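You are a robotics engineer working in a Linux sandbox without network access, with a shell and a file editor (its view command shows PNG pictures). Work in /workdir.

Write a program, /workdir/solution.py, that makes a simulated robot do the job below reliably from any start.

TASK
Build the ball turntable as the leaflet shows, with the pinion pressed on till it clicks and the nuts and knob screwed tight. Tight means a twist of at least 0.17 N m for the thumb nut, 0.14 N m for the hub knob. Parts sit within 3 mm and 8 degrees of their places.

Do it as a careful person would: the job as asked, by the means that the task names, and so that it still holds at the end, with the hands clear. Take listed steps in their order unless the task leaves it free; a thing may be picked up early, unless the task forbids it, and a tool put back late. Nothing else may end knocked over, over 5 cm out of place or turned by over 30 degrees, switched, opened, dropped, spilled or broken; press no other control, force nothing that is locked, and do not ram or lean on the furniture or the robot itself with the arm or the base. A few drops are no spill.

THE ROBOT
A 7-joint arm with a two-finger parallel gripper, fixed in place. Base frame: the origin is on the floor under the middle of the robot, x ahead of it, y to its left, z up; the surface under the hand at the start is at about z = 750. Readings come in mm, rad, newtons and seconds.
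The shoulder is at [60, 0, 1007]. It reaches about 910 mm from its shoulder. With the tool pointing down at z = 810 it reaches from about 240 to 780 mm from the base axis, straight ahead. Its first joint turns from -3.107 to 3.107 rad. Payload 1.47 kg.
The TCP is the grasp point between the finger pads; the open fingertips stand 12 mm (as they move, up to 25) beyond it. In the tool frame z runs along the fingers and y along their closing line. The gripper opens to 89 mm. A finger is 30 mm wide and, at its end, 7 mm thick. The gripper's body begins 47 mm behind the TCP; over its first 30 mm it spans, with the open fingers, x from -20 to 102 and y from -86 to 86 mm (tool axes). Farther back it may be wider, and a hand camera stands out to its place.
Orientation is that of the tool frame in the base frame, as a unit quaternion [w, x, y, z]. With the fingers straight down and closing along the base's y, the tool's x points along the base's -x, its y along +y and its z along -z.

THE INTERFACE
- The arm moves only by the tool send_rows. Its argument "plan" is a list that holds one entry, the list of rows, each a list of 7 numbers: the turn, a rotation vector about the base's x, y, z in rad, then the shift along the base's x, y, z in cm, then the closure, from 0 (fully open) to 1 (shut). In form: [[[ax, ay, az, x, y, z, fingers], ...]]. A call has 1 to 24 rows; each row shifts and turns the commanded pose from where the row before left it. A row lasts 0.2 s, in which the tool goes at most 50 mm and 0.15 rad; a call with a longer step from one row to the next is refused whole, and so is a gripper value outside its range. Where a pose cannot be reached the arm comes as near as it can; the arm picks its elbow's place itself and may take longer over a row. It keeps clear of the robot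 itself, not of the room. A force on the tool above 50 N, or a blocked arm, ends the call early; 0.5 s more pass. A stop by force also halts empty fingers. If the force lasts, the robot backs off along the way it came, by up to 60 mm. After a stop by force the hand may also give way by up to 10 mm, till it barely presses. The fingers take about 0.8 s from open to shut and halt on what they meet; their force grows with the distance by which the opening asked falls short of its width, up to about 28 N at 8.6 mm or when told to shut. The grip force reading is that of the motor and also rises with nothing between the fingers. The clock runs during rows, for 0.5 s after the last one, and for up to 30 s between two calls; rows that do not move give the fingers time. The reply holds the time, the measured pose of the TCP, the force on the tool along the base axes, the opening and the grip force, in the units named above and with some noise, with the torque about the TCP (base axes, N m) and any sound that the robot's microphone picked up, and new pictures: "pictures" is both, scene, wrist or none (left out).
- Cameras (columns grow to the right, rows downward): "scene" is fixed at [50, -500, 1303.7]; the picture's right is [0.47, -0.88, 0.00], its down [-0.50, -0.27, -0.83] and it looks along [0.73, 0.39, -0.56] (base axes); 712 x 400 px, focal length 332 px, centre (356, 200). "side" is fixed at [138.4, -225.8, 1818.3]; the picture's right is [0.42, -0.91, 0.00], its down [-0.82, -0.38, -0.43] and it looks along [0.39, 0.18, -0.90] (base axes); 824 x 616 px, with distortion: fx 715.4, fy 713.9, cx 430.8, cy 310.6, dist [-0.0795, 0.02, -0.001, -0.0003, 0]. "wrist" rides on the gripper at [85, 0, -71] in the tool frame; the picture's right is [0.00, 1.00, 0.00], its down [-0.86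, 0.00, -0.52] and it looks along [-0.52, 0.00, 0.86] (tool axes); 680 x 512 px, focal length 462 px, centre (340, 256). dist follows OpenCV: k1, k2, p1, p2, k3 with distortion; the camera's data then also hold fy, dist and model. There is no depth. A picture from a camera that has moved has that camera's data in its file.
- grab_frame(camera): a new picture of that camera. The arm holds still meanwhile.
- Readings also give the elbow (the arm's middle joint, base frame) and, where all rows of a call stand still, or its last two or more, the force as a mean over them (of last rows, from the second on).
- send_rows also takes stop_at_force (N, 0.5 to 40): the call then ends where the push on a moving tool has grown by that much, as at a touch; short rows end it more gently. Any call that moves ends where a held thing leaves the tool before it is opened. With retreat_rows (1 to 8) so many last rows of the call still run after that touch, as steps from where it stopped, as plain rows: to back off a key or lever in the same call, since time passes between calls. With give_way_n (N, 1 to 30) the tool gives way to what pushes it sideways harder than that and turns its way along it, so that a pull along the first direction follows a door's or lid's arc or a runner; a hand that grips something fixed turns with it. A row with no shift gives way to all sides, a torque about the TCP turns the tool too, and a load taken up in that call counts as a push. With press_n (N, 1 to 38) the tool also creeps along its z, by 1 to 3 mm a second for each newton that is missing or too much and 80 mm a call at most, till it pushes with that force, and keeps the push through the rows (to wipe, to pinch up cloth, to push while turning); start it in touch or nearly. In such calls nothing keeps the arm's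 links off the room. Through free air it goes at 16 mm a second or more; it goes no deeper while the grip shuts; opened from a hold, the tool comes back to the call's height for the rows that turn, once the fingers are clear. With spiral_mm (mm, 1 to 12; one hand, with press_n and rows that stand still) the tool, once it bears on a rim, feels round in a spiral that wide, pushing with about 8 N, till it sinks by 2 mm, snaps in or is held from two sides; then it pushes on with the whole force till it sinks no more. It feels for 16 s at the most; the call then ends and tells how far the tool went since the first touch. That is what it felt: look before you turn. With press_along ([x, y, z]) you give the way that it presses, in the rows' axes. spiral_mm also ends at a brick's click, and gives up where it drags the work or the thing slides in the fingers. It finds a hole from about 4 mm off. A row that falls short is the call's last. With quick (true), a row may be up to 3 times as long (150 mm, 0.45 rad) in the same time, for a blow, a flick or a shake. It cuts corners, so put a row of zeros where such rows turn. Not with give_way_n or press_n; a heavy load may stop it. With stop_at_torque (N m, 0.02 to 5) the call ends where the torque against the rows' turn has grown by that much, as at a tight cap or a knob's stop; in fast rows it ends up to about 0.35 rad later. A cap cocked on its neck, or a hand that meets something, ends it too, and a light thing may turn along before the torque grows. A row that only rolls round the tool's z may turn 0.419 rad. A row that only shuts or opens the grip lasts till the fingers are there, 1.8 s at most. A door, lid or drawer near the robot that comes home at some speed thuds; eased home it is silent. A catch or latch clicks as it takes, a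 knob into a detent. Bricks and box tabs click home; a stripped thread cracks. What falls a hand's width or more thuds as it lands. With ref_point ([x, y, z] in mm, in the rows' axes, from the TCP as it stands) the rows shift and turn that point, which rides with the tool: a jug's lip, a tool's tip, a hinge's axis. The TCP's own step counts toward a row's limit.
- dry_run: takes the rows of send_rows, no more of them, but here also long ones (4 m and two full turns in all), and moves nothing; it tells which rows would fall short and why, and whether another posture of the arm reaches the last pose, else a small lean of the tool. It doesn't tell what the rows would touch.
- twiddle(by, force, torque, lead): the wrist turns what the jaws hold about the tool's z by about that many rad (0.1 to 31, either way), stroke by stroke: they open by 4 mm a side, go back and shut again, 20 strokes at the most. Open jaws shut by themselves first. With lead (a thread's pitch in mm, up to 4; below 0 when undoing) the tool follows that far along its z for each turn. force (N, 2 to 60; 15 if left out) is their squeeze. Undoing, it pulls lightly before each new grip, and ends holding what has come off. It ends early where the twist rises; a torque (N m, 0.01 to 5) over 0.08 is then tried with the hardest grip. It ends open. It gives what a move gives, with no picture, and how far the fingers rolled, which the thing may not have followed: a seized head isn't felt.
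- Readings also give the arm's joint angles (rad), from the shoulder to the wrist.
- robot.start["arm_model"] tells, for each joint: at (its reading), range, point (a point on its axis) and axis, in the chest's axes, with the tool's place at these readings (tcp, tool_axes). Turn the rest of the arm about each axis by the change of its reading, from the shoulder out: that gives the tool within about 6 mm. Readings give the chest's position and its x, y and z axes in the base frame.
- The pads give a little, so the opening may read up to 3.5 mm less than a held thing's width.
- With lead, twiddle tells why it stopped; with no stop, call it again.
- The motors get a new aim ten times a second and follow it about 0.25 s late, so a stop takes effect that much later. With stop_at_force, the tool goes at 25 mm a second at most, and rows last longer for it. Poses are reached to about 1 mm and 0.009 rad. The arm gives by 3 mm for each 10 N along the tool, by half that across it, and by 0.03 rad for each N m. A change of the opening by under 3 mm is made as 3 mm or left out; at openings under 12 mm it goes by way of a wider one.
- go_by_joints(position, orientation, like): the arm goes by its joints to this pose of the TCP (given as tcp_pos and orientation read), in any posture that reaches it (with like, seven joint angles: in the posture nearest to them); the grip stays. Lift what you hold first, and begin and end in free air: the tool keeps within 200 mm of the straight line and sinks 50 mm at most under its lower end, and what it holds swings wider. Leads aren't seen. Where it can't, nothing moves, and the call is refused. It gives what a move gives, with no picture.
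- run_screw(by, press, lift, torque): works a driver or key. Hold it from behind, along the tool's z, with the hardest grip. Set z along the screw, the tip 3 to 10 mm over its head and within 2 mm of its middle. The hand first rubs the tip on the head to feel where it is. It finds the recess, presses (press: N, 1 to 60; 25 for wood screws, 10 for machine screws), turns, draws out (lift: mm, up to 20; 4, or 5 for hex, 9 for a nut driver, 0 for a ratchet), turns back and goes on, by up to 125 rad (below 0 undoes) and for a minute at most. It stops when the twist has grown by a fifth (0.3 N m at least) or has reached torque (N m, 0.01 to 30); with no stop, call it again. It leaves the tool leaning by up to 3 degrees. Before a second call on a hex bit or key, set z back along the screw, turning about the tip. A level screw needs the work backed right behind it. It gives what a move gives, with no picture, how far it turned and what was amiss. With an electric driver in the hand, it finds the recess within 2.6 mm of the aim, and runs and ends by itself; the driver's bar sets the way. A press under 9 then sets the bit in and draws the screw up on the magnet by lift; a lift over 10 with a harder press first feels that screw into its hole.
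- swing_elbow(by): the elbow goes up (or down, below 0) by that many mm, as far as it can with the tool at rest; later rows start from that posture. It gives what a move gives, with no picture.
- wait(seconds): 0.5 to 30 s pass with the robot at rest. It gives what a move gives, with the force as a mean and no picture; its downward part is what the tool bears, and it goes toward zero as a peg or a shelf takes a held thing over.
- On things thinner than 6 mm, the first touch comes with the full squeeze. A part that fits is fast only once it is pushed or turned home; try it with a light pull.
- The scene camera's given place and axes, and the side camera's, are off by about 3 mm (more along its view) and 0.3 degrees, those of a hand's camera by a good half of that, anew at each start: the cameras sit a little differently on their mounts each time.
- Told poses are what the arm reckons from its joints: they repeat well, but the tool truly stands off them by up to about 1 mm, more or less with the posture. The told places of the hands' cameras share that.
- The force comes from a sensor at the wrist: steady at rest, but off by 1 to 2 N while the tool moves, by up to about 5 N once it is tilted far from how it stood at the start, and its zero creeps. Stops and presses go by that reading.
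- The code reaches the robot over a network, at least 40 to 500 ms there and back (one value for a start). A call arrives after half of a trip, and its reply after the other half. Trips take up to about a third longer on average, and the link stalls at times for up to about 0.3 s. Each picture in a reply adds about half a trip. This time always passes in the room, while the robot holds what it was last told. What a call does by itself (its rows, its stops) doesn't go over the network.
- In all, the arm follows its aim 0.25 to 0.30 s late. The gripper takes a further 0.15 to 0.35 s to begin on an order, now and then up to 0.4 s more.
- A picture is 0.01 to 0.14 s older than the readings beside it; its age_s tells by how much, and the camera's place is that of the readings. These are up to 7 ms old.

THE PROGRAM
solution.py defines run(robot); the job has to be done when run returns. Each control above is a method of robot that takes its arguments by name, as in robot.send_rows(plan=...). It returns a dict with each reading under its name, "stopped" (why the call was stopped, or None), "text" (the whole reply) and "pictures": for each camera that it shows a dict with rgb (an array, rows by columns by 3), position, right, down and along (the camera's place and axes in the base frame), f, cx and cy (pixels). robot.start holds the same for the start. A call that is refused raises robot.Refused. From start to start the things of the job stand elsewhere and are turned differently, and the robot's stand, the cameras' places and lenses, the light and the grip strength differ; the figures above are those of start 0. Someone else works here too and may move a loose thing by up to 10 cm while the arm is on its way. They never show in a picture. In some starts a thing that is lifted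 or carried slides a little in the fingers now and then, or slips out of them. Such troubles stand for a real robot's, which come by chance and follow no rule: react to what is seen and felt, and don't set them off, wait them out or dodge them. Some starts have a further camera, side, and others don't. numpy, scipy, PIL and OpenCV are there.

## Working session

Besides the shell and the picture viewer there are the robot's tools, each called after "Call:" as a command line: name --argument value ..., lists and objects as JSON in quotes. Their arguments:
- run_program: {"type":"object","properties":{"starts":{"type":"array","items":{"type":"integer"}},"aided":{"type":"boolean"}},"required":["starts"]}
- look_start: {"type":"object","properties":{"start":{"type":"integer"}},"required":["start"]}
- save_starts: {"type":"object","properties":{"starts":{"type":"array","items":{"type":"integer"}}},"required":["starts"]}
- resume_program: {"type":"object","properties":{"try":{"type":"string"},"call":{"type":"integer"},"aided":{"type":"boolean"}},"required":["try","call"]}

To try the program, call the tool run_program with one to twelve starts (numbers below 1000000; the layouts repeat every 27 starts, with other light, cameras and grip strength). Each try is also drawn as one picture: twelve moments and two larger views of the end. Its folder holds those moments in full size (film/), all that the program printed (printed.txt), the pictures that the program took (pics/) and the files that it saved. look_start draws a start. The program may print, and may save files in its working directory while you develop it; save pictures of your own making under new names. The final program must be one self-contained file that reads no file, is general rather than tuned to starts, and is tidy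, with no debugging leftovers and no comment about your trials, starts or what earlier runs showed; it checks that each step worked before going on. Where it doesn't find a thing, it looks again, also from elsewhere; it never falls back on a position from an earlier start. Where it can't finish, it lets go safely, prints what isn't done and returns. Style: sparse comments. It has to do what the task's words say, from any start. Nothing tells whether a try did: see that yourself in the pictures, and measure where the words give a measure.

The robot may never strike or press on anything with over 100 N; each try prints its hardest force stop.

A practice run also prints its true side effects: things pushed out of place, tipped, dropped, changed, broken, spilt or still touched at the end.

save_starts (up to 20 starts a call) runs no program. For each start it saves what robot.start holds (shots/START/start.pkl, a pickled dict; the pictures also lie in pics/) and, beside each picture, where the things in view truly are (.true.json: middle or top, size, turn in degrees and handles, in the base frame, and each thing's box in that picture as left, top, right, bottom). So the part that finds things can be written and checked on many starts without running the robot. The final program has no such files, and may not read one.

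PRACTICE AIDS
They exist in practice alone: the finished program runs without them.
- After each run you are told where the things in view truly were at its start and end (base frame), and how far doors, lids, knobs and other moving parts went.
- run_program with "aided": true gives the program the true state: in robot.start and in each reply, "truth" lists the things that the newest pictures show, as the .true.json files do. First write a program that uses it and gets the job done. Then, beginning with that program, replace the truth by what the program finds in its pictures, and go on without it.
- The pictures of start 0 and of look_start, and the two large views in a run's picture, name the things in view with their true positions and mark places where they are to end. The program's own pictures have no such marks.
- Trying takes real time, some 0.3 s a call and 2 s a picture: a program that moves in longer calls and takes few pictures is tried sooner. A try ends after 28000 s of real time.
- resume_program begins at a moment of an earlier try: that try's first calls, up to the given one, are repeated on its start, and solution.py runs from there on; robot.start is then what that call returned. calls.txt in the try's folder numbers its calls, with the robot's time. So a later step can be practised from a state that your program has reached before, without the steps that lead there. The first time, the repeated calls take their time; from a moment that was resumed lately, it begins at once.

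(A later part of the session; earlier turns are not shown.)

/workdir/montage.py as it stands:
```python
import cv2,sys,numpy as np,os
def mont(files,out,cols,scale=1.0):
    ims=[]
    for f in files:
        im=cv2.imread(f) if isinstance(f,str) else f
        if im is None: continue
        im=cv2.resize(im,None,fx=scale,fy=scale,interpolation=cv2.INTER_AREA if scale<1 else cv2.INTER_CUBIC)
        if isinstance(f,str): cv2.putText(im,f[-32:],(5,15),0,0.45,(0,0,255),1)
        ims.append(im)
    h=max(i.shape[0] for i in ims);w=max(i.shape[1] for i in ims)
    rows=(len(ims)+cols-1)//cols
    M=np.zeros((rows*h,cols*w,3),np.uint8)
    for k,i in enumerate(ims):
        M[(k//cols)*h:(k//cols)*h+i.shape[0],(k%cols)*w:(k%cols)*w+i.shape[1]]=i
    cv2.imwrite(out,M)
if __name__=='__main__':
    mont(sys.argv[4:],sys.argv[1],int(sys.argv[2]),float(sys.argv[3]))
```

Call:
run_program --starts '[0]' --aided true

```text
start 0: the program ran to its end; ended at 40 s after 38 calls; force stops 0; side effects: none; picture: runs/004_start0/film.png
truly, at the start (base frame, mm): pancake stepper middle [395.0, 332.0, 768.0], turned 64.0 degrees; double gear middle [556.0, 279.0, 765.0], turned -17.0 degrees; ball bearing middle [568.0, 215.0, 767.0], turned -90.0 degrees; big gear middle [658.0, 158.0, 774.0], turned -90.0 degrees; spacer tube middle [685.0, 280.0, 779.0], turned -90.0 degrees; spacer tube middle [501.0, 77.0, 779.0], turned 43.0 degrees; bridge plate middle [538.0, 155.0, 767.0], turned 0.0 degrees; round platter middle [640.0, -212.0, 766.0], turned -90.0 degrees; ball stand middle [695.0, -332.0, 771.0], turned -90.0 degrees; practice ball middle [459.0, -102.0, 776.0], turned -44.0 degrees; ball stand middle [611.0, -339.0, 771.0], turned 176.0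 degrees; practice ball middle [409.0, -408.0, 770.0], turned 13.0 degrees; ball stand middle [550.0, -346.0, 771.0], turned -36.0 degrees; practice ball middle [502.0, -275.0, 776.0], turned -154.0 degrees; thumb nut middle [682.0, 30.0, 762.0], turned -90.0 degrees; thumb nut middle [682.0, -25.0, 762.0], turned -90.0 degrees
truly, at the end (base frame, mm): pancake stepper middle [395.0, 332.0, 768.0], turned 64.0 degrees; double gear middle [556.0, 279.0, 765.0], turned -17.0 degrees; ball bearing middle [568.0, 215.0, 767.0], turned -90.0 degrees; big gear middle [658.0, 158.0, 774.0], turned -90.0 degrees; spacer tube middle [685.0, 280.0, 779.0], turned -90.0 degrees; spacer tube middle [501.0, 77.0, 779.0], turned 43.0 degrees; bridge plate middle [538.0, 155.0, 767.0], turned 0.0 degrees; round platter middle [640.0, -212.0, 766.0], turned -90.0 degrees; ball stand middle [695.0, -332.0, 771.0], turned -90.0 degrees; practice ball middle [459.0, -102.0, 776.0], turned -44.0 degrees; ball stand middle [643.0, -316.0, 771.0], turned 175.0 degrees; practice ball middle [409.0, -408.0, 770.0], turned 13.0 degrees; ball stand middle [550.0, -346.0, 771.0], turned -36.0 degrees; practice ball middle [502.0, -275.0, 776.0], turned -154.0 degrees; thumb nut middle [682.0, 30.0, 762.0], turned -90.0 degrees; thumb nut middle [682.0, -25.0, 762.0], turned -90.0 degrees
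8135219.329193
base t 20.1 p [590.1, 1.2, 870.3] q [0.0, 0.0, 1.0, -0.001] F [-0.3, 0.7, 0.5] M [-0.09, -0.03, 0.01] gap 88.8 0.1 j [-0.677, 0.405, 0.75, 1.929, -0.342, 0.937, -2.902] stop None
  want [590, 0, 870] cam [5.053e+02 5.000e-01 9.412e+02] 1798135222.6633377
base t 22.8 p [520.0, 0.3, 849.8] q [0.293, -0.004, 0.956, 0.0] F [-0.3, 0.4, 0.0] M [-0.04, -0.03, -0.04] gap 88.8 0.1 j [-1.658, 0.56, 1.504, 2.536, -1.754, 0.374, -1.84] stop None
  want [520, 0, 850] cam [410.2  -1.5 860.7] 1798135227.9402092
l t 24.9 p [560.3, 199.3, 849.6] q [0.001, 0.003, 1.0, -0.003] F [0.2, 0.1, 0.4] M [-0.01, 0.02, -0.01] gap 88.8 0.1 j [-0.632, 0.813, 1.241, 1.864, -0.866, 1.136, -2.197] stop None
  want [560, 200, 850] cam [475.3 199.8 920. ] 1798135231.4935248
l t 26.4 p [659.7, 220.6, 849.7] q [-0.003, -0.002, 1.0, 0.0] F [-0.3, 0.4, 0.4] M [-0.04, -0.06, -0.01] gap 88.8 0.0 j [-0.311, 1.019, 1.089, 1.335, -0.892, 1.311, -2.353] stop None
  want [660, 220, 850] cam [575.1 219.4 921.1] 1798135233.6880624
l t 28.8 p [399.8, 299.4, 849.9] q [0.004, 0.002, 1.0, 0.001] F [0.3, 0.5, 0.0] M [-0.05, 0.04, 0.0] gap 88.8 0.0 j [-0.63, 0.677, 1.459, 2.218, -0.827, 1.014, -1.822] stop None
  want [400, 300, 850] cam [314.4 298.7 920.4] 1798135236.6134813
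l t 30.4 p [460.4, 199.9, 830.4] q [-0.001, -0.003, 1.0, 0.001] F [0.1, 0.4, 0.0] M [-0.06, 0.04, -0.01] gap 88.8 0.1 j [-0.873, 0.724, 1.424, 2.239, -0.89, 1.0, -2.053] stop None
  want [460, 200, 830] cam [376.1 198.2 901.1] 1798135239.3907905
l t 32.6 p [499.8, 199.9, 899.1] q [0.001, 0.002, 1.0, 0.0] F [-0.2, 0.0, -0.1] M [0.01, -0.02, -0.01] gap 88.8 0.1 j [-0.867, 0.702, 1.501, 2.047, -0.775, 1.169, -2.159] stop None
  want [500, 200, 900] cam [414.9 199.5 969.9] 1798135242.4721935
l t 35.8 p [670.2, -19.1, 900.8] q [0.001, 0.001, 1.0, 0.001] F [-0.2, 0.2, -0.2] M [-0.03, -0.01, 0.0] gap 88.8 0.1 j [-0.826, 0.941, 1.237, 1.452, -0.892, 1.374, -2.691] stop None
  want [670, -20, 900] cam [585.9 -18.8 972.1] 1798135247.2303517
l t 37.8 p [620.3, -219.0, 859.4] q [-0.002, -0.002, 1.0, 0.001] F [0.3, 0.8, 0.1] M [-0.1, 0.03, -0.02] gap 88.8 0.1 j [-1.192, 0.967, 1.203, 1.543, -0.925, 1.29, -3.005] stop None
  want [620, -220, 860] cam [ 534.9 -221.5  930.7] 1798135250.6989353
l t 39.4 p [601.1, -317.6, 842.1] q [0.001, 0.005, 1.0, 0.002] F [0.2, 0.7, 0.2] M [-0.07, 0.01, 0.0] gap 88.8 0.1 j [-1.312, 1.567, 1.785, 1.386, -1.604, 1.78, -3.061] stop None
  want [600, -330, 840] cam [ 516.1 -317.7  913.3] 1798135255.0081959
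```

```bash
cd /workdir; ls runs/004_start0 runs/004_start0/pics runs/004_start0/film; head -c 3000 runs/004_start0/printed.txt; head -20 runs/004_start0/calls.txt
```

```text
runs/004_start0:
calls.txt
film
film.png
pics
printed.txt
solution.py

runs/004_start0/film:
00_0s.png
01_7s.png
02_7s.png
03_12s.png
04_18s.png
05_18s.png
06_25s.png
07_25s.png
08_30s.png
09_36s.png
10_36s.png
11_40s.png

runs/004_start0/pics:
000_scene.json
000_scene.png
000_side.json
000_side.png
000_wrist.json
000_wrist.png
002_wrist.json
002_wrist.png
004_wrist.json
004_wrist.png
007_wrist.json
007_wrist.png
009_wrist.json
009_wrist.png
011_wrist.json
011_wrist.png
014_wrist.json
014_wrist.png
016_wrist.json
016_wrist.png
018_wrist.json
018_wrist.png
021_wrist.json
021_wrist.png
023_wrist.json
023_wrist.png
025_wrist.json
025_wrist.png
028_wrist.json
028_wrist.png
030_wrist.json
030_wrist.png
032_wrist.json
032_wrist.png
035_wrist.json
035_wrist.png
037_wrist.json
037_wrist.png
040_wrist.json
040_wrist.png
042_wrist.json
042_wrist.png
044_wrist.json
044_wrist.png
1798135190.8694236
a t 1.7 p [500.1, 200.3, 1050.3] q [-0.002, -0.002, 1.0, 0.003] F [0.4, 0.8, 0.1] M [-0.12, 0.06, 0.0] gap 88.8 0.2 j [0.592, 0.014, -0.168, 1.785, 0.009, 1.342, -2.724] stop None
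  want [500, 200, 1050] cam [ 415.2  198.2 1121. ] 1798135193.213925
time: 1.7
tcp_pos: [500.1, 200.3, 1050.3]
orientation: [-0.002, -0.002, 1.0, 0.003]
ft_force: [0.4, 0.8, 0.1]
moment: [-0.12, 0.06, 0.0]
finger_gap: 88.8
grasp_force: 0.2
joint angles: [0.592, 0.014, -0.168, 1.785, 0.009, 1.342, -2.724]
elbow: [111.0, 24.0, 1299.1]
joints allow a turn about the tool's z of: [5.76, -0.349]
chest position: [0.0, 0.0, 1007.0]
chest axes: [[1.0, -0.0001, 0.0], [0.0001, 1.0, 0.0], [0.0, 0.0, 1.0]]
leaf t 4.1 p [619.3, 28.6, 1050.6] q [0.225, 0.005, 0.974, -0.003] F [-0.2, 0.4, 0.0] M [-0.07, 0.01, -0.05] gap 88.8 0.1 j [0.407, -0.051, -0.339, 2.021, -0.08, 0.716, -3.019] stop None
  want [620, 30, 1050] cam [ 512.4   29.2 1076.7] 1798135196.49723
leaf top t 6.6 p [700.0, 130.3, 1029.8] q [0.223, -0.001, 0.975, 0.003] F [-0.3, 0.3, 0.1] M [-0.04, -0.03, -0.02] gap 88.8 0.0 j [0.449, 0.291, -0.258, 1.663, -0.024, 0.754, -2.911] stop None
  want [700, 130, 1030] cam [ 592.9  128.7 1056.6] 1798135200.0445313
leaf top t 8.2 p [700.2, 28.6, 1030.1] q [0.223, -0.001, 0.975, -0.004] F [-0.1, 0.4, -0.1] M [-0.06, -0.01, -0.04] gap 88.8 0.2 j [0.037, 0.236, 0.019, 1.73, -0.052, 0.728, -3.06] stop None
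  want [700, 30, 1030] cam [ 593.2   29.5 1057.1] 1798135202.7910862
leaf top t 10.5 p [700.2, -65.9, 1030.8] q [0.223, 0.001, 0.975, 0.002] F [0.3, 0.5, 0.2] M [-0.05, 0.06, -0.04] gap 88.8 0.1 j [-0.859, 0.354, 0.855, 1.703, -0.318, 0.768, -3.053] stop None
  want [700, -70, 1030] cam [ 593.3  -66.8 1057.7] 1798135206.5174315
leaf low t 12.1 p [680.0, -69.8, 929.0] q [0.223, 0.001, 0.975, 0.001] F [0.4, 0.2, 0.1] M [-0.05, 0.04, -0.02] gap 88.8 0.0 j [-0.846, 0.394, 0.773, 1.944, -0.424, 0.487, -2.981] stop None
  want [680, -70, 930] cam [572.9 -70.9 955.4] 1798135209.4382713
leaf low t 14.4 p [680.6, 27.0, 930.5] q [0.224, 0.0, 0.975, -0.001] F [0.1, 0.1, 0.4] M [-0.01, 0.05, -0.03] gap 88.8 0.1 j [-0.639, 0.367, 0.73, 1.953, -0.522, 0.503, -2.731] stop None
  want [680, 30, 930] cam [573.4  26.2 957. ] 1798135213.0148673
leaf low t 16.1 p [679.4, 130.9, 929.4] q [0.224, -0.002, 0.975, 0.0] F [0.0, 0.6, 0.3] M [-0.06, 0.02, -0.04] gap 88.8 0.0 j [-0.398, 0.405, 0.684, 1.88, -0.642, 0.572, -2.475] stop None
  want [680, 130, 930] cam [572.5 128.8 955.8] 1798135215.7701097
base t 18.0 p [560.0, 19.2, 900.5] q [0.001, 0.002, 1.0, 0.001] F [0.3, 0.2, 0.5] M [-0.04, 0.06, -0.01] gap 88.8 0.0 j [-0.738, 0.246, 0.822, 2.026, -0.218, 0.955, -2.943] stop None
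  want [560, 20, 900] cam [475.1  18.7 970.8] 1798135219.329193
base t 20.1 p [590.1, 1.2, 870.3] q [0.0, 0.0, 1.0, -0.001] F [-0.3, 0.7, 0.5] M [-0.09, -0.03, 0.01] gap 88.8 0.1 j [-0.677, 0.405, 0.75, 1.929, -0.342, 0.937, -2.902] stop None
  want [590, 0, 870] cam [5.053e+02 5.000e-01 9.412e+02] 1798135222.6633377
1 1.7 s send_rows
2 1.8 s grab_frame
3 4.1 s send_rows
4 4.2 s grab_frame
5 6.6 s send_rows
6 6.7 s grab_frame
7 8.2 s send_rows
8 8.3 s grab_frame
9 10.5 s send_rows
10 10.7 s grab_frame
11 12.1 s send_rows
12 12.2 s grab_frame
13 14.4 s send_rows
14 14.6 s grab_frame
15 16.1 s send_rows
16 16.2 s grab_frame
17 18.0 s send_rows
18 18.1 s grab_frame
19 20.1 s send_rows
20 20.2 s grab_frame
```

```bash
cd /workdir; P=runs/004_start0/pics; python3 montage.py pics/m1.png 2 1.4 $P/004_wrist.png $P/007_wrist.png $P/009_wrist.png $P/011_wrist.png;  python3 montage.py pics/m2.png 2 1.4 $P/014_wrist.png $P/016_wrist.png $P/018_wrist.png $P/021_wrist.png
```

```text
(no output)
```

View /workdir/pics/m1.png

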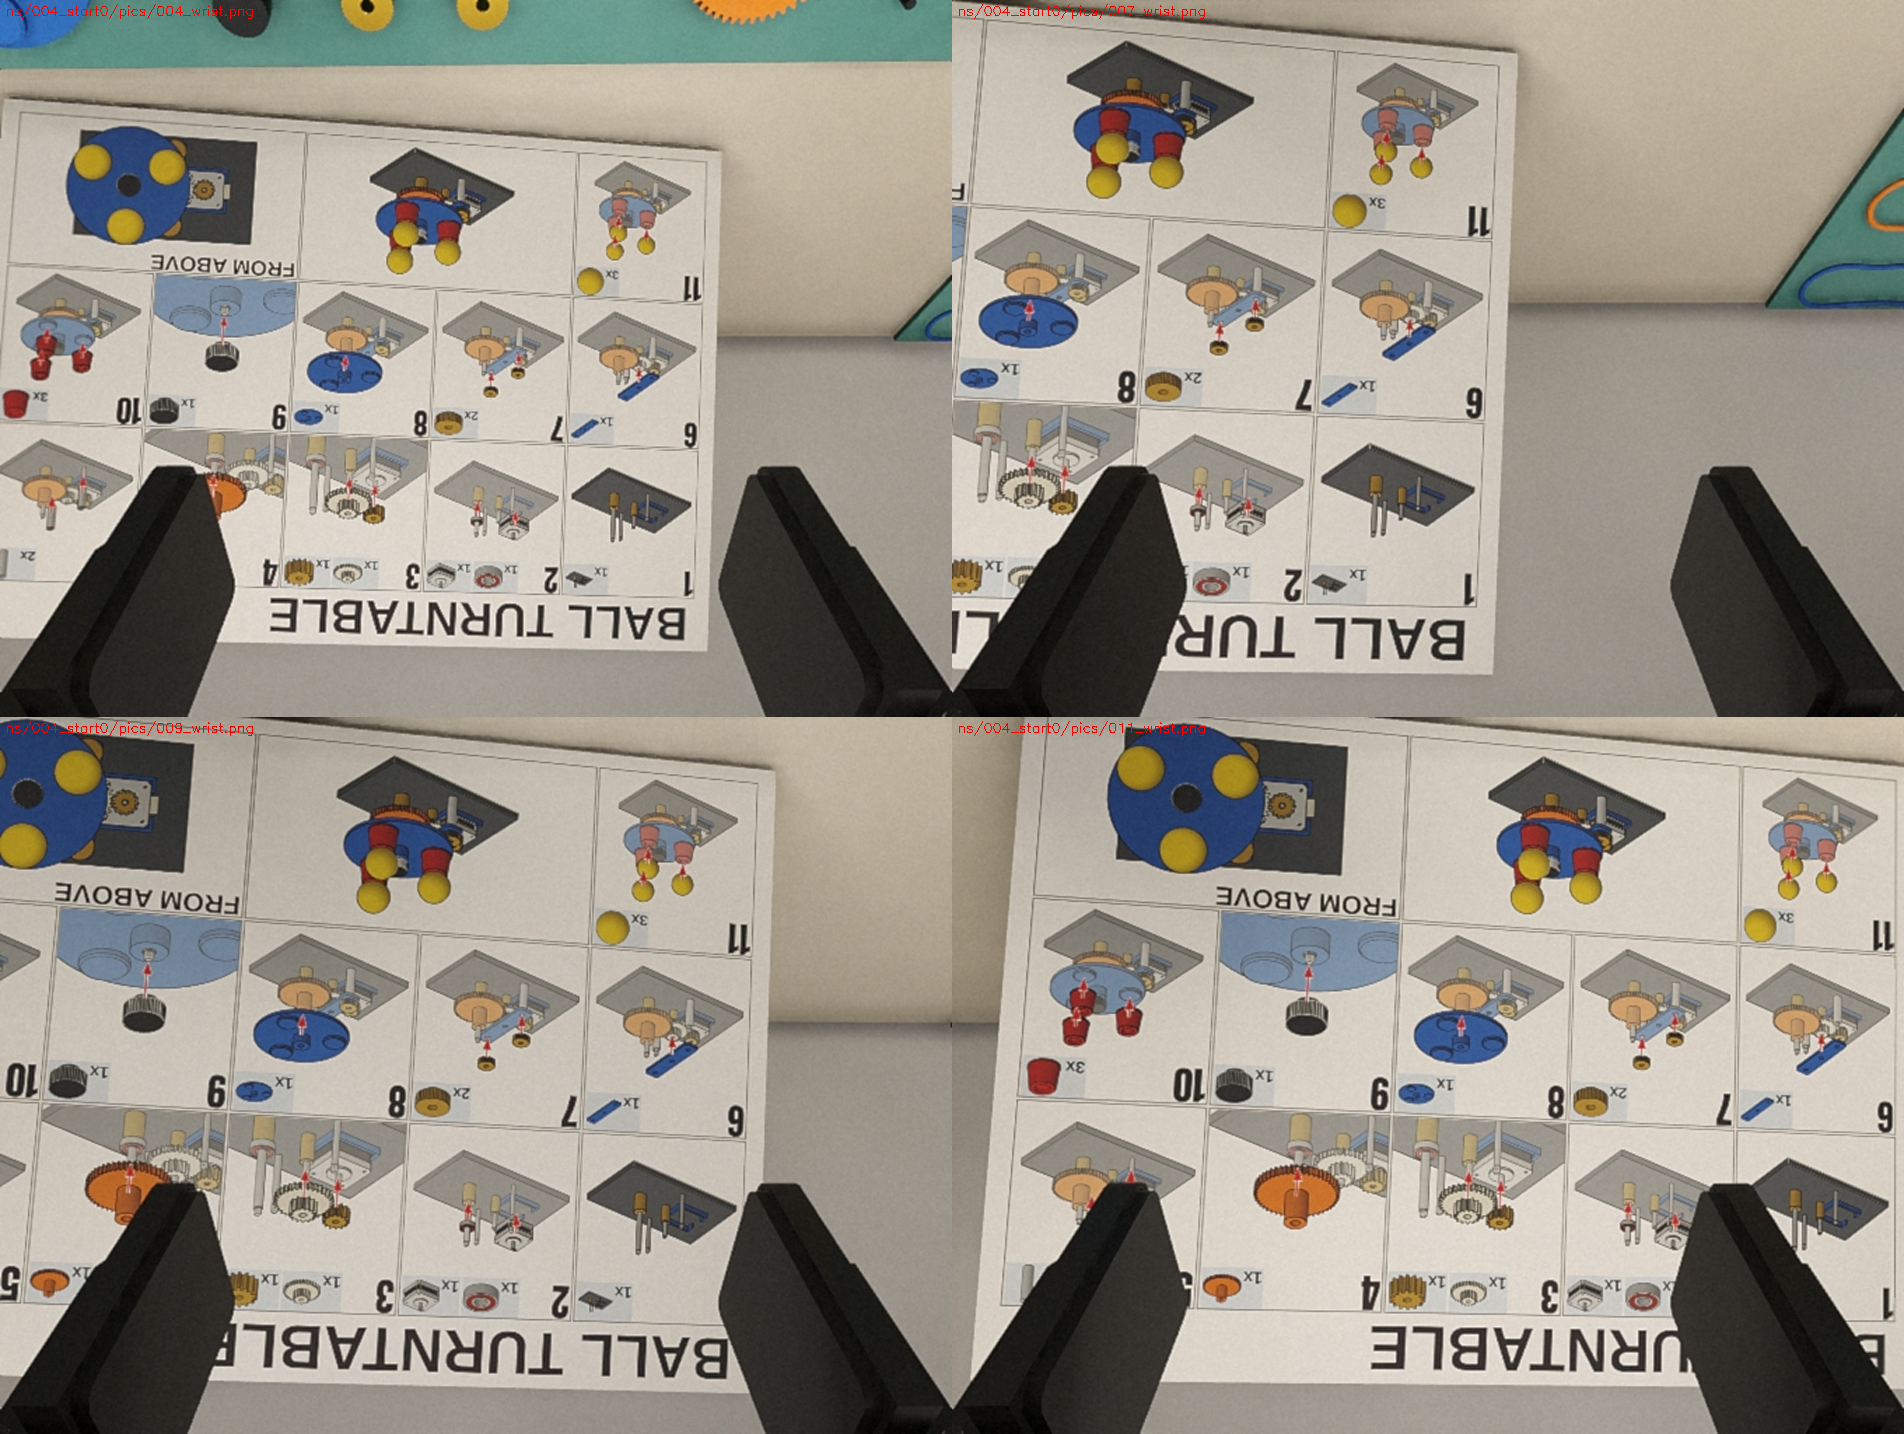

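View /workdir/pics/m2.png

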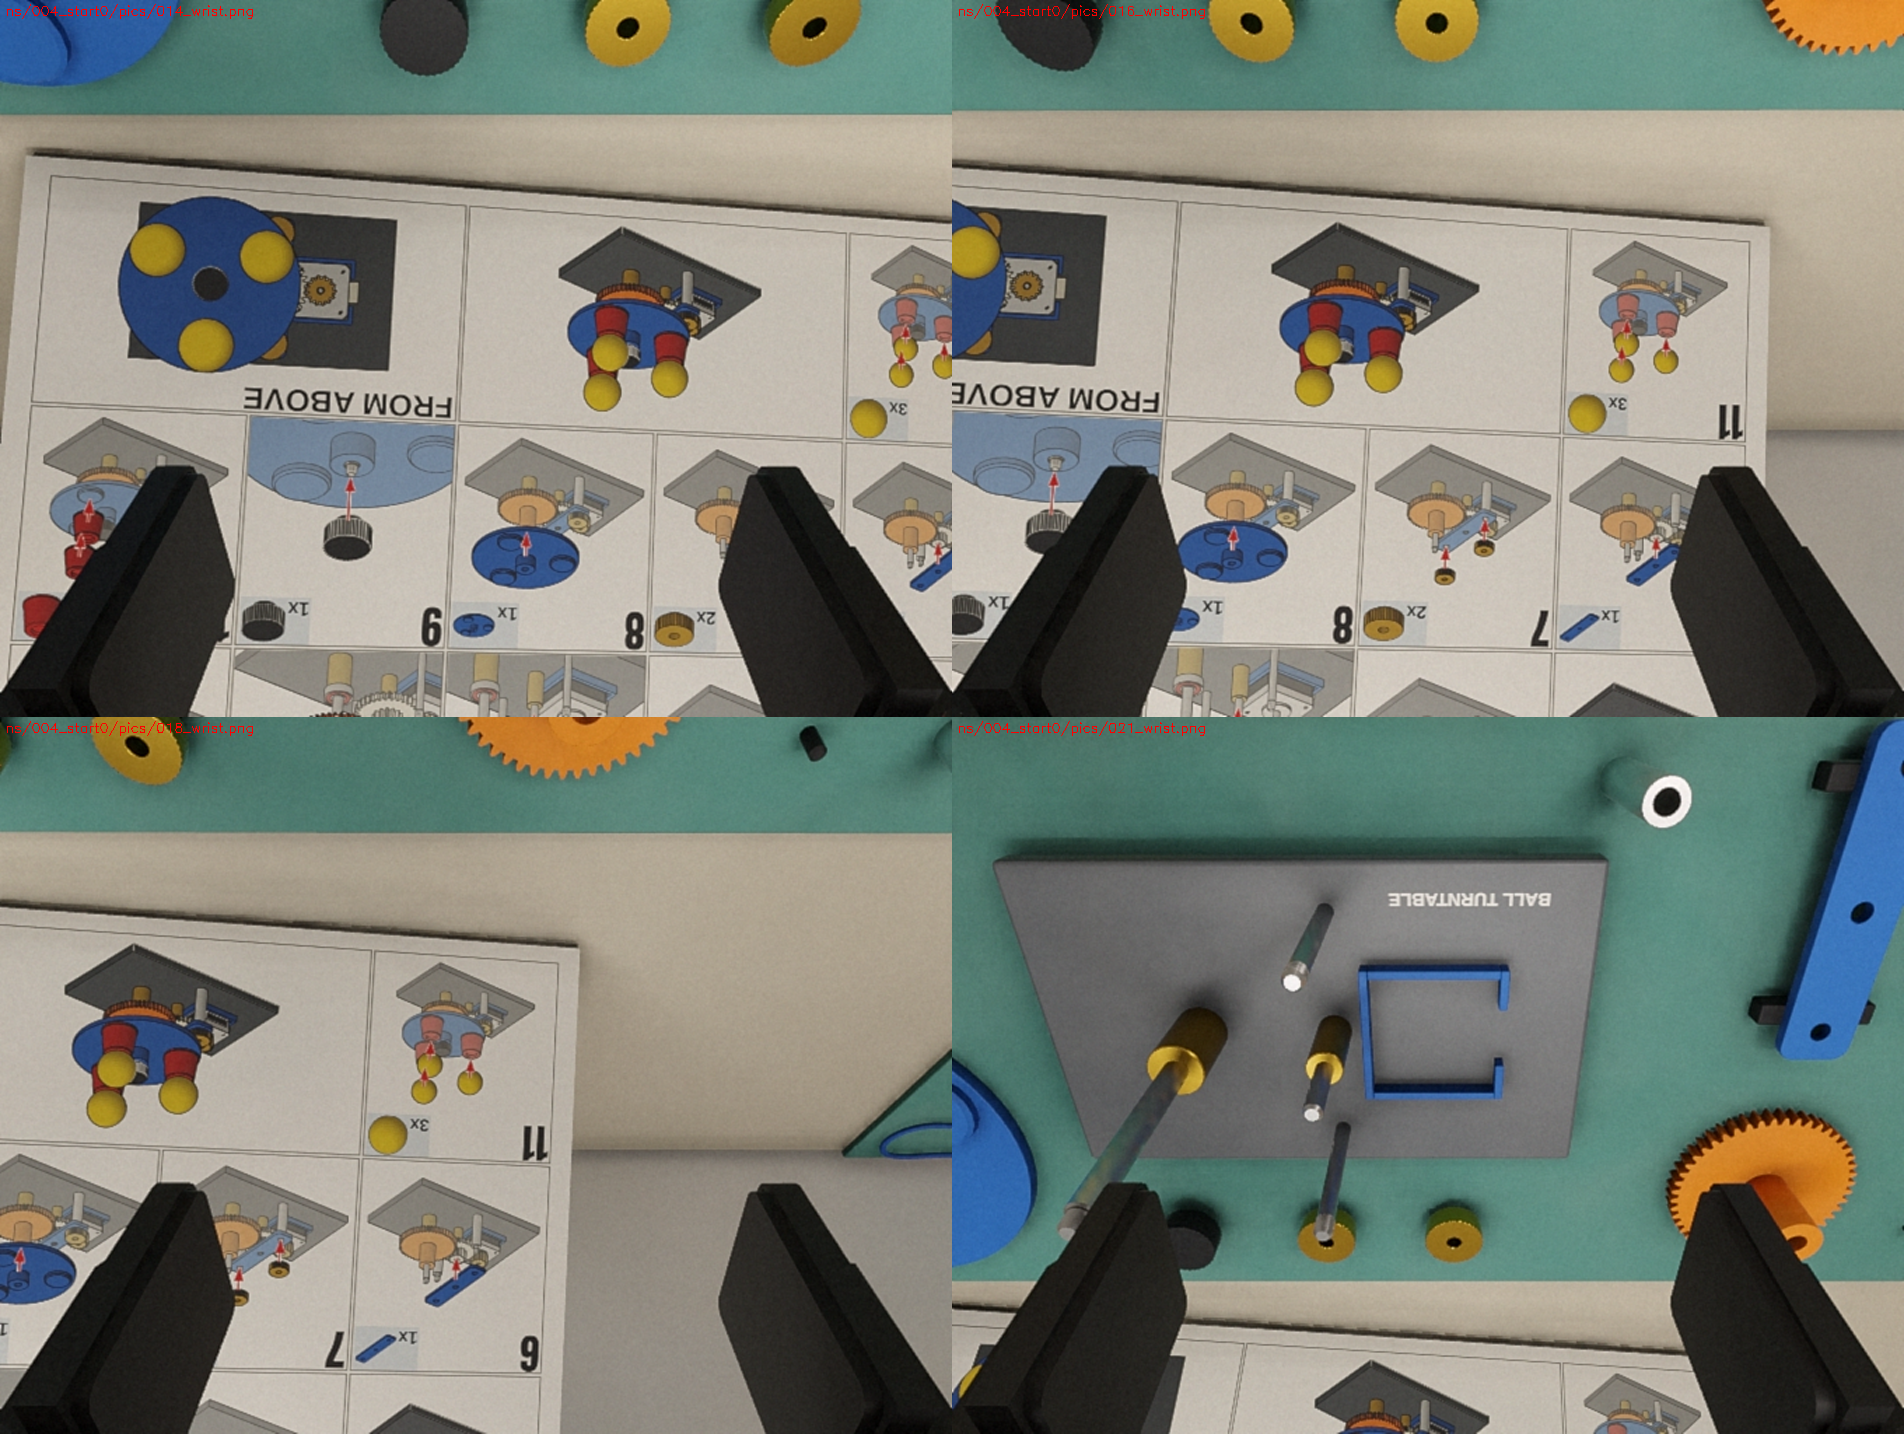

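```bash
cd /workdir; P=runs/004_start0/pics; python3 montage.py pics/m1.png 2 1.4 $P/023_wrist.png $P/025_wrist.png $P/028_wrist.png $P/030_wrist.png;  python3 montage.py pics/m2.png 3 0.95 $P/032_wrist.png $P/035_wrist.png $P/037_wrist.png $P/040_wrist.png $P/042_wrist.png $P/044_wrist.png
```

```text
(no output)
```

View /workdir/pics/m1.png

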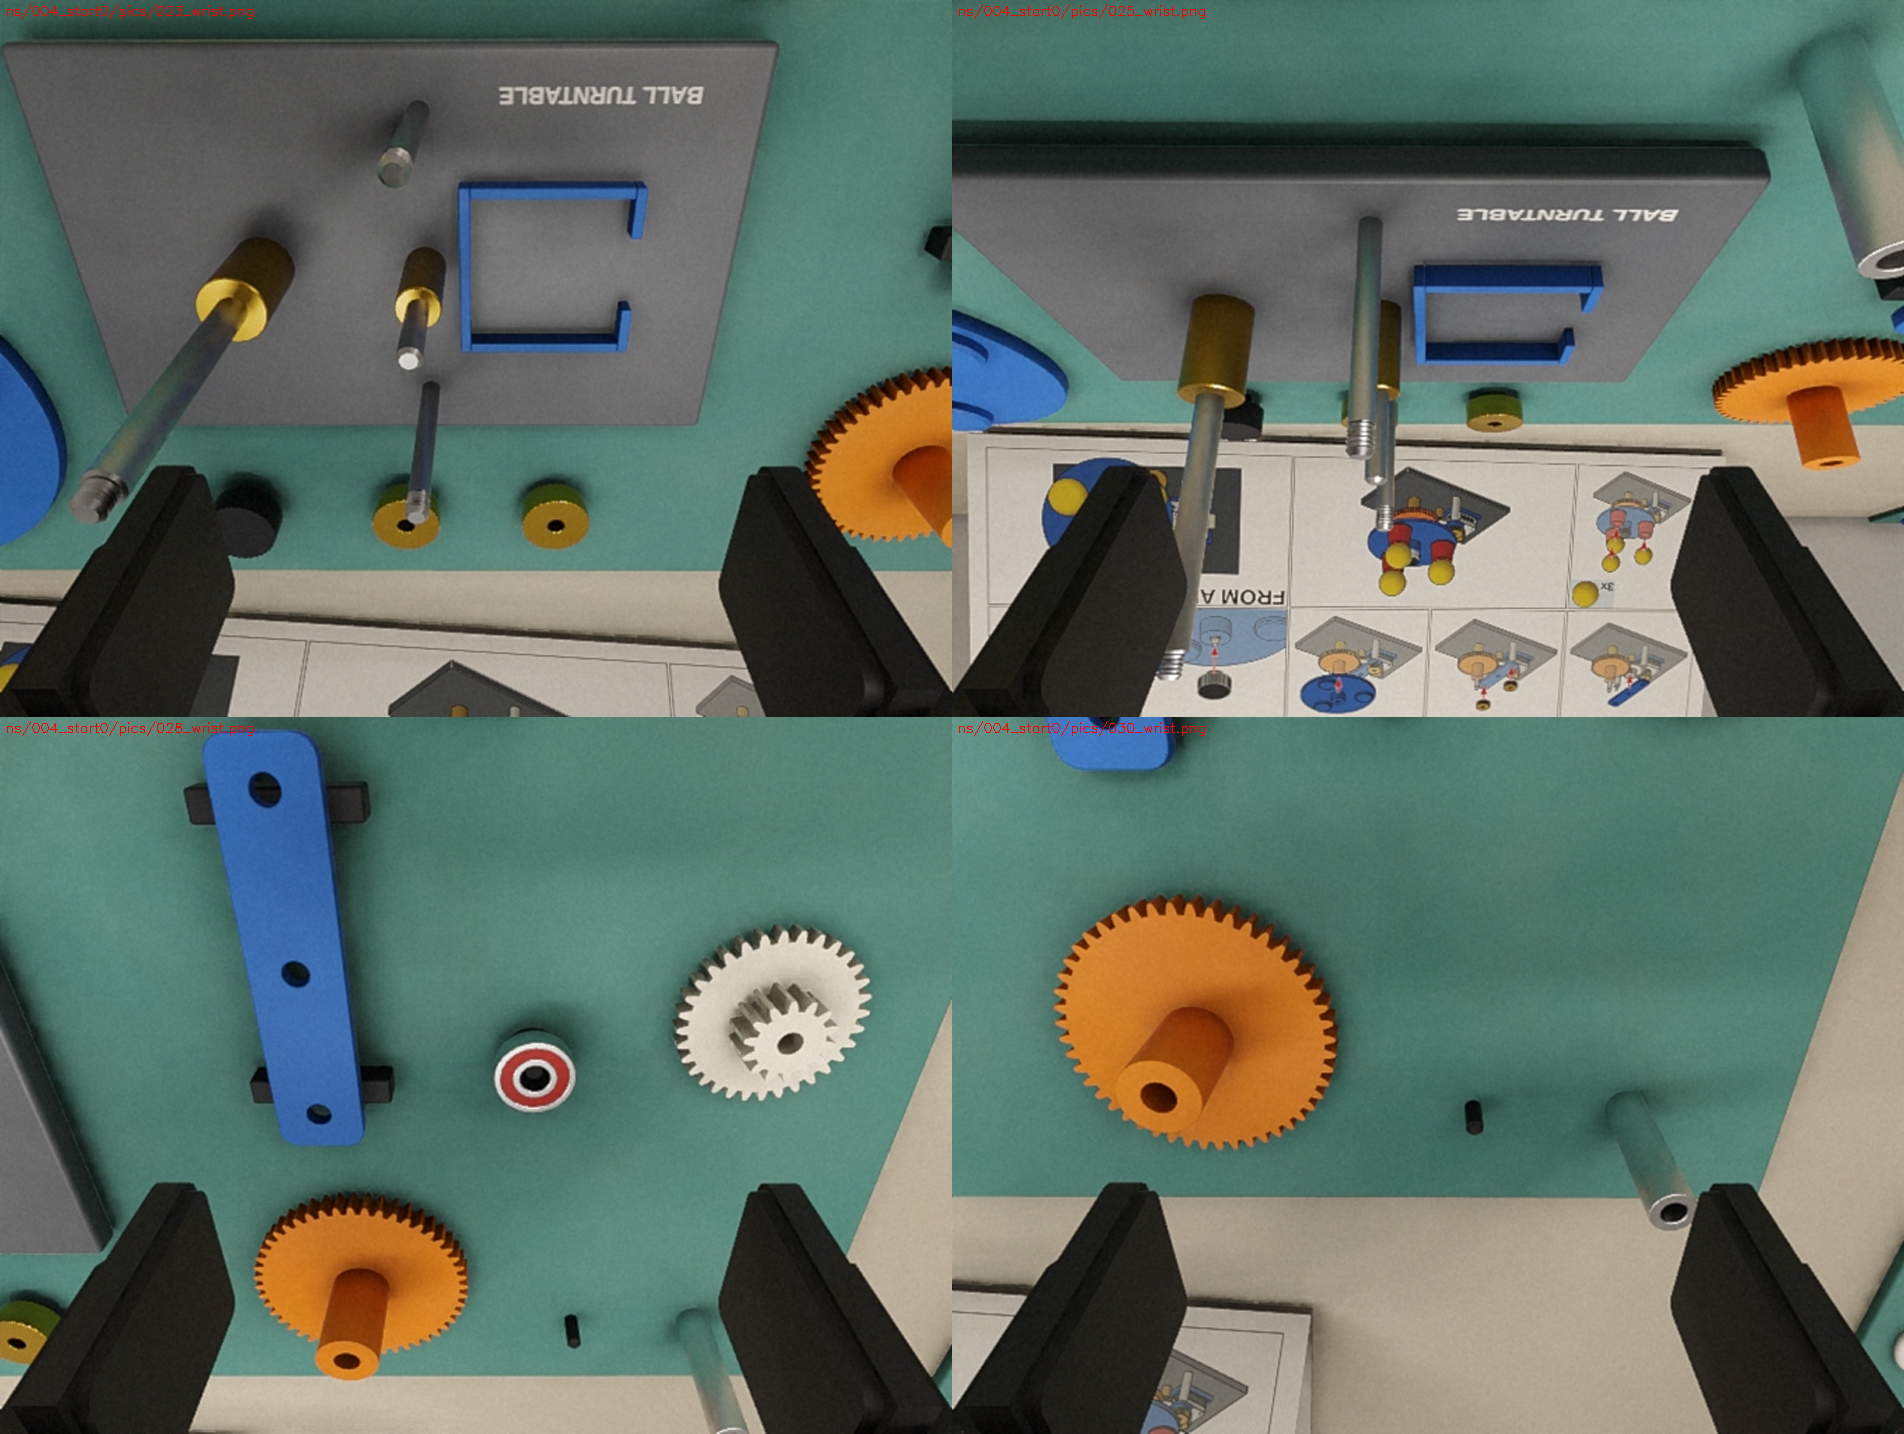

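View /workdir/pics/m2.png

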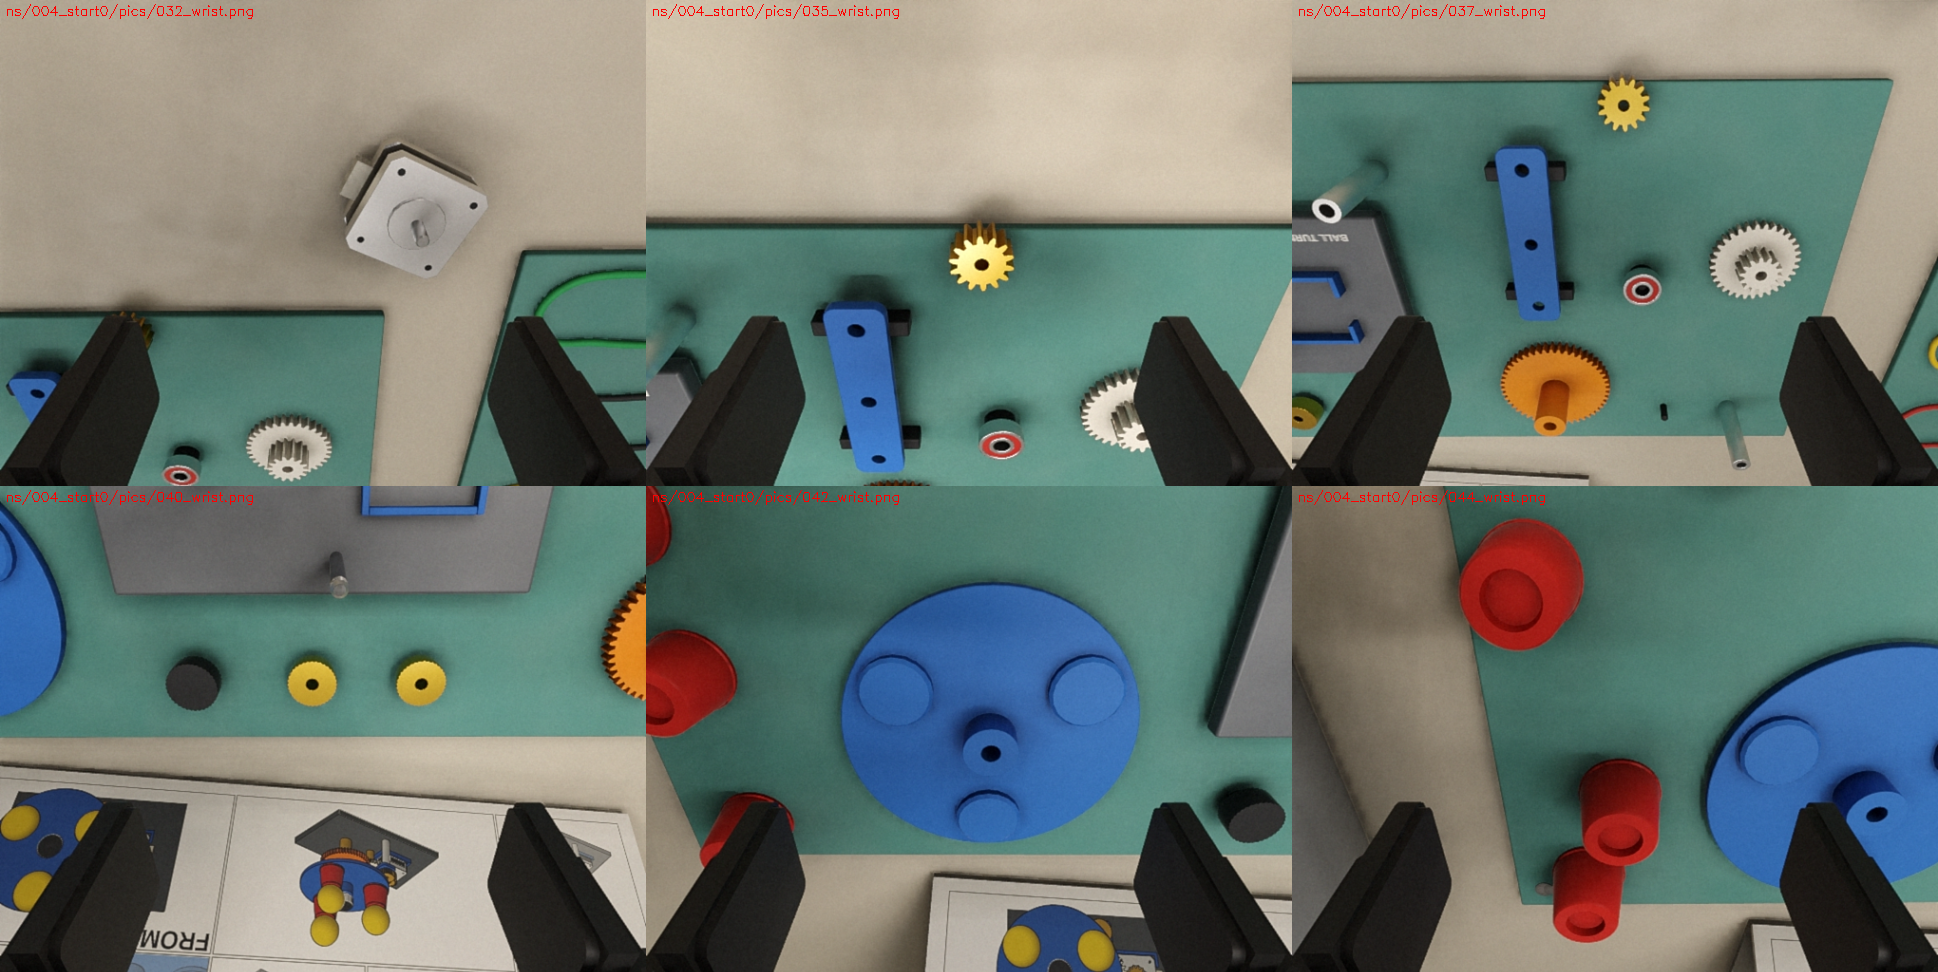

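```bash
cd /workdir; cat > dv.py <<'E'
import cv2,json,numpy as np
from montage import mont
def load(path):
    d=json.load(open(path.replace('.png','.json')))
    d['rgb']=cv2.imread(path)[:,:,::-1].copy()
    return d
def Rc(d):
    M=np.array([d['right'],d['down'],d['along']],float); u,_,v=np.linalg.svd(M); return u@v
def proj(d,P):
    q=(np.asarray(P,float)-d['position'])@Rc(d).T
    return np.stack([d['cx']+d['f']*q[...,0]/q[...,2],d['cy']+d['f']*q[...,1]/q[...,2]],-1)
def ray(d,uv):
    r=np.array([(uv[0]-d['cx'])/d['f'],(uv[1]-d['cy'])/d['f'],1])@Rc(d); return r/np.linalg.norm(r)
def onz(d,uv,z):
    r=ray(d,uv); p=np.array(d['position']); return p+r*(z-p[2])/r[2]
def tri(obs):
    A=np.zeros((3,3));b=np.zeros(3)
    for d,uv in obs:
        r=ray(d,uv);M=np.eye(3)-np.outer(r,r);A+=M;b+=M@np.array(d['position'])
    P=np.linalg.solve(A,b)
    return P.round(2),[np.round(proj(d,P)-uv,1).tolist() for d,uv in obs]
def rect(d,c,z,half,res,grid=10):
    n=int(2*half/res); g=(np.arange(n)-(n-1)/2)*res
    Y,X=np.meshgrid(c[1]+g,c[0]+g)
    uv=proj(d,np.stack([X,Y,np.full_like(X,z)],-1)).astype(np.float32)
    im=cv2.remap(d['rgb'][:,:,::-1],uv[...,0],uv[...,1],cv2.INTER_CUBIC)
    if grid:
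        for k in np.arange(-(half//grid)*grid,half,grid):
            i=int(round(k/res+(n-1)/2))
            if 0<=i<n:
                im[i,::6]=(255,0,255); im[::6,i]=(255,0,255)
    return im
def crop(d,uv,h,s):
    im=cv2.getRectSubPix(d['rgb'][:,:,::-1].copy(),(2*h+1,2*h+1),(float(uv[0]),float(uv[1])))
    return cv2.resize(im,None,fx=s,fy=s,interpolation=cv2.INTER_CUBIC)
E
python3 - <<'E'
from dv import *
L=lambda n:load(f'runs/004_start0/pics/{n:03d}_wrist.png')
a,b,c,e=L(21),L(23),L(25),L(40)
A=lambda x,y:(a,((x-952)/1.4,(y-717)/1.4)); B=lambda x,y:(b,(x/1.4,y/1.4)); C=lambda x,y:(c,((x-952)/1.4,y/1.4))
print('near stud top',tri([A(1292,982),B(393,174),C(1359,455)]))
print('far stud top',tri([A(1323,1234),B(416,517),C(1385,528)]))
print('idler top',tri([A(1312,1113),B(408,358),C(1376,483)]))
print('main top',tri([B(88,509),C(1170,677)]))
print('main sh',tri([A(1175,1070),B(231,311),C(1210,394)]))
print('idl sh',tri([A(1325,1068),B(418,307)]))
print('cradle -x-y',tri([A(1359,972),B(459,189),C(1413,285)]))
print('cradle -x+y',tri([A(1509,972),B(647,188),C(1603,285)]))
print('cradle +x-y',tri([A(1365,1099),B(462,351),C(1416,362)]))
print('cradle +x+y',tri([A(1503,1098),B(629,351),C(1574,361)]))
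print('plate',tri([A(1608,859),B(779,45),C(1771,177)]),tri([A(1568,1157),B(698,424),C(1625,380)]),tri([A(993,861),B(2,47)]))
ims=[rect(L(35),(465,200),768,20,0.1),rect(L(32),(395,332),773,36,0.18),rect(L(28),(556,279),762,28,0.14),rect(L(30),(658,158),763,40,0.2),rect(L(28),(556,279),774,16,0.08),rect(L(42),(640,-212),764,72,0.36),rect(L(44),(550,-346),786,24,0.12),rect(L(28),(568,215),771,16,0.08)]
mont(ims,'pics/m1.png',4)
E
```

```text
near stud top (array([536.99, -14.57, 823.77]), [[-0.4, 0.3], [-0.2, -0.4], [0.6, -0.2]])
far stud top (array([622.13, -14.31, 823.21]), [[-0.4, 0.9], [0.8, -1.0], [-0.3, -0.0]])
idler top (array([578.64, -14.31, 819.26]), [[-0.5, 0.0], [0.7, 0.0], [-0.1, -0.0]])
main top (array([578.98, -61.11, 865.28]), [[1.4, -0.1], [-0.9, 0.4]])
main sh (array([579.67, -61.81, 793.84]), [[-0.4, 0.5], [0.3, -0.6], [0.1, -0.1]])
idl sh (array([580.35, -14.5 , 790.94]), [[-0.2, -0.2], [0.2, 0.2]])
cradle -x-y (array([554.75,  -4.11, 773.07]), [[-1.0, 0.1], [-0.3, 0.1], [1.6, -0.2]])
cradle -x+y (array([554.71,  45.08, 772.97]), [[-0.2, -0.3], [-0.6, 0.4], [0.9, 0.1]])
cradle +x-y (array([604.26,  -4.18, 772.64]), [[0.2, -0.1], [-0.9, 0.1], [0.6, 0.0]])
cradle +x+y (array([604.36,  46.91, 772.1 ]), [[1.3, 0.1], [0.3, -0.5], [-1.8, 0.1]])
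plate (array([521.15,  74.3 , 765.76]), [[-0.2, 1.0], [-1.3, -0.7], [1.9, -0.2]]) (array([637.44,  75.18, 764.89]), [[0.2, 0.1], [-0.9, -0.2], [0.6, 0.1]]) (array([ 521.9 , -117.86,  762.26]), [[-0.7, 0.1], [0.9, -0.1]])
```

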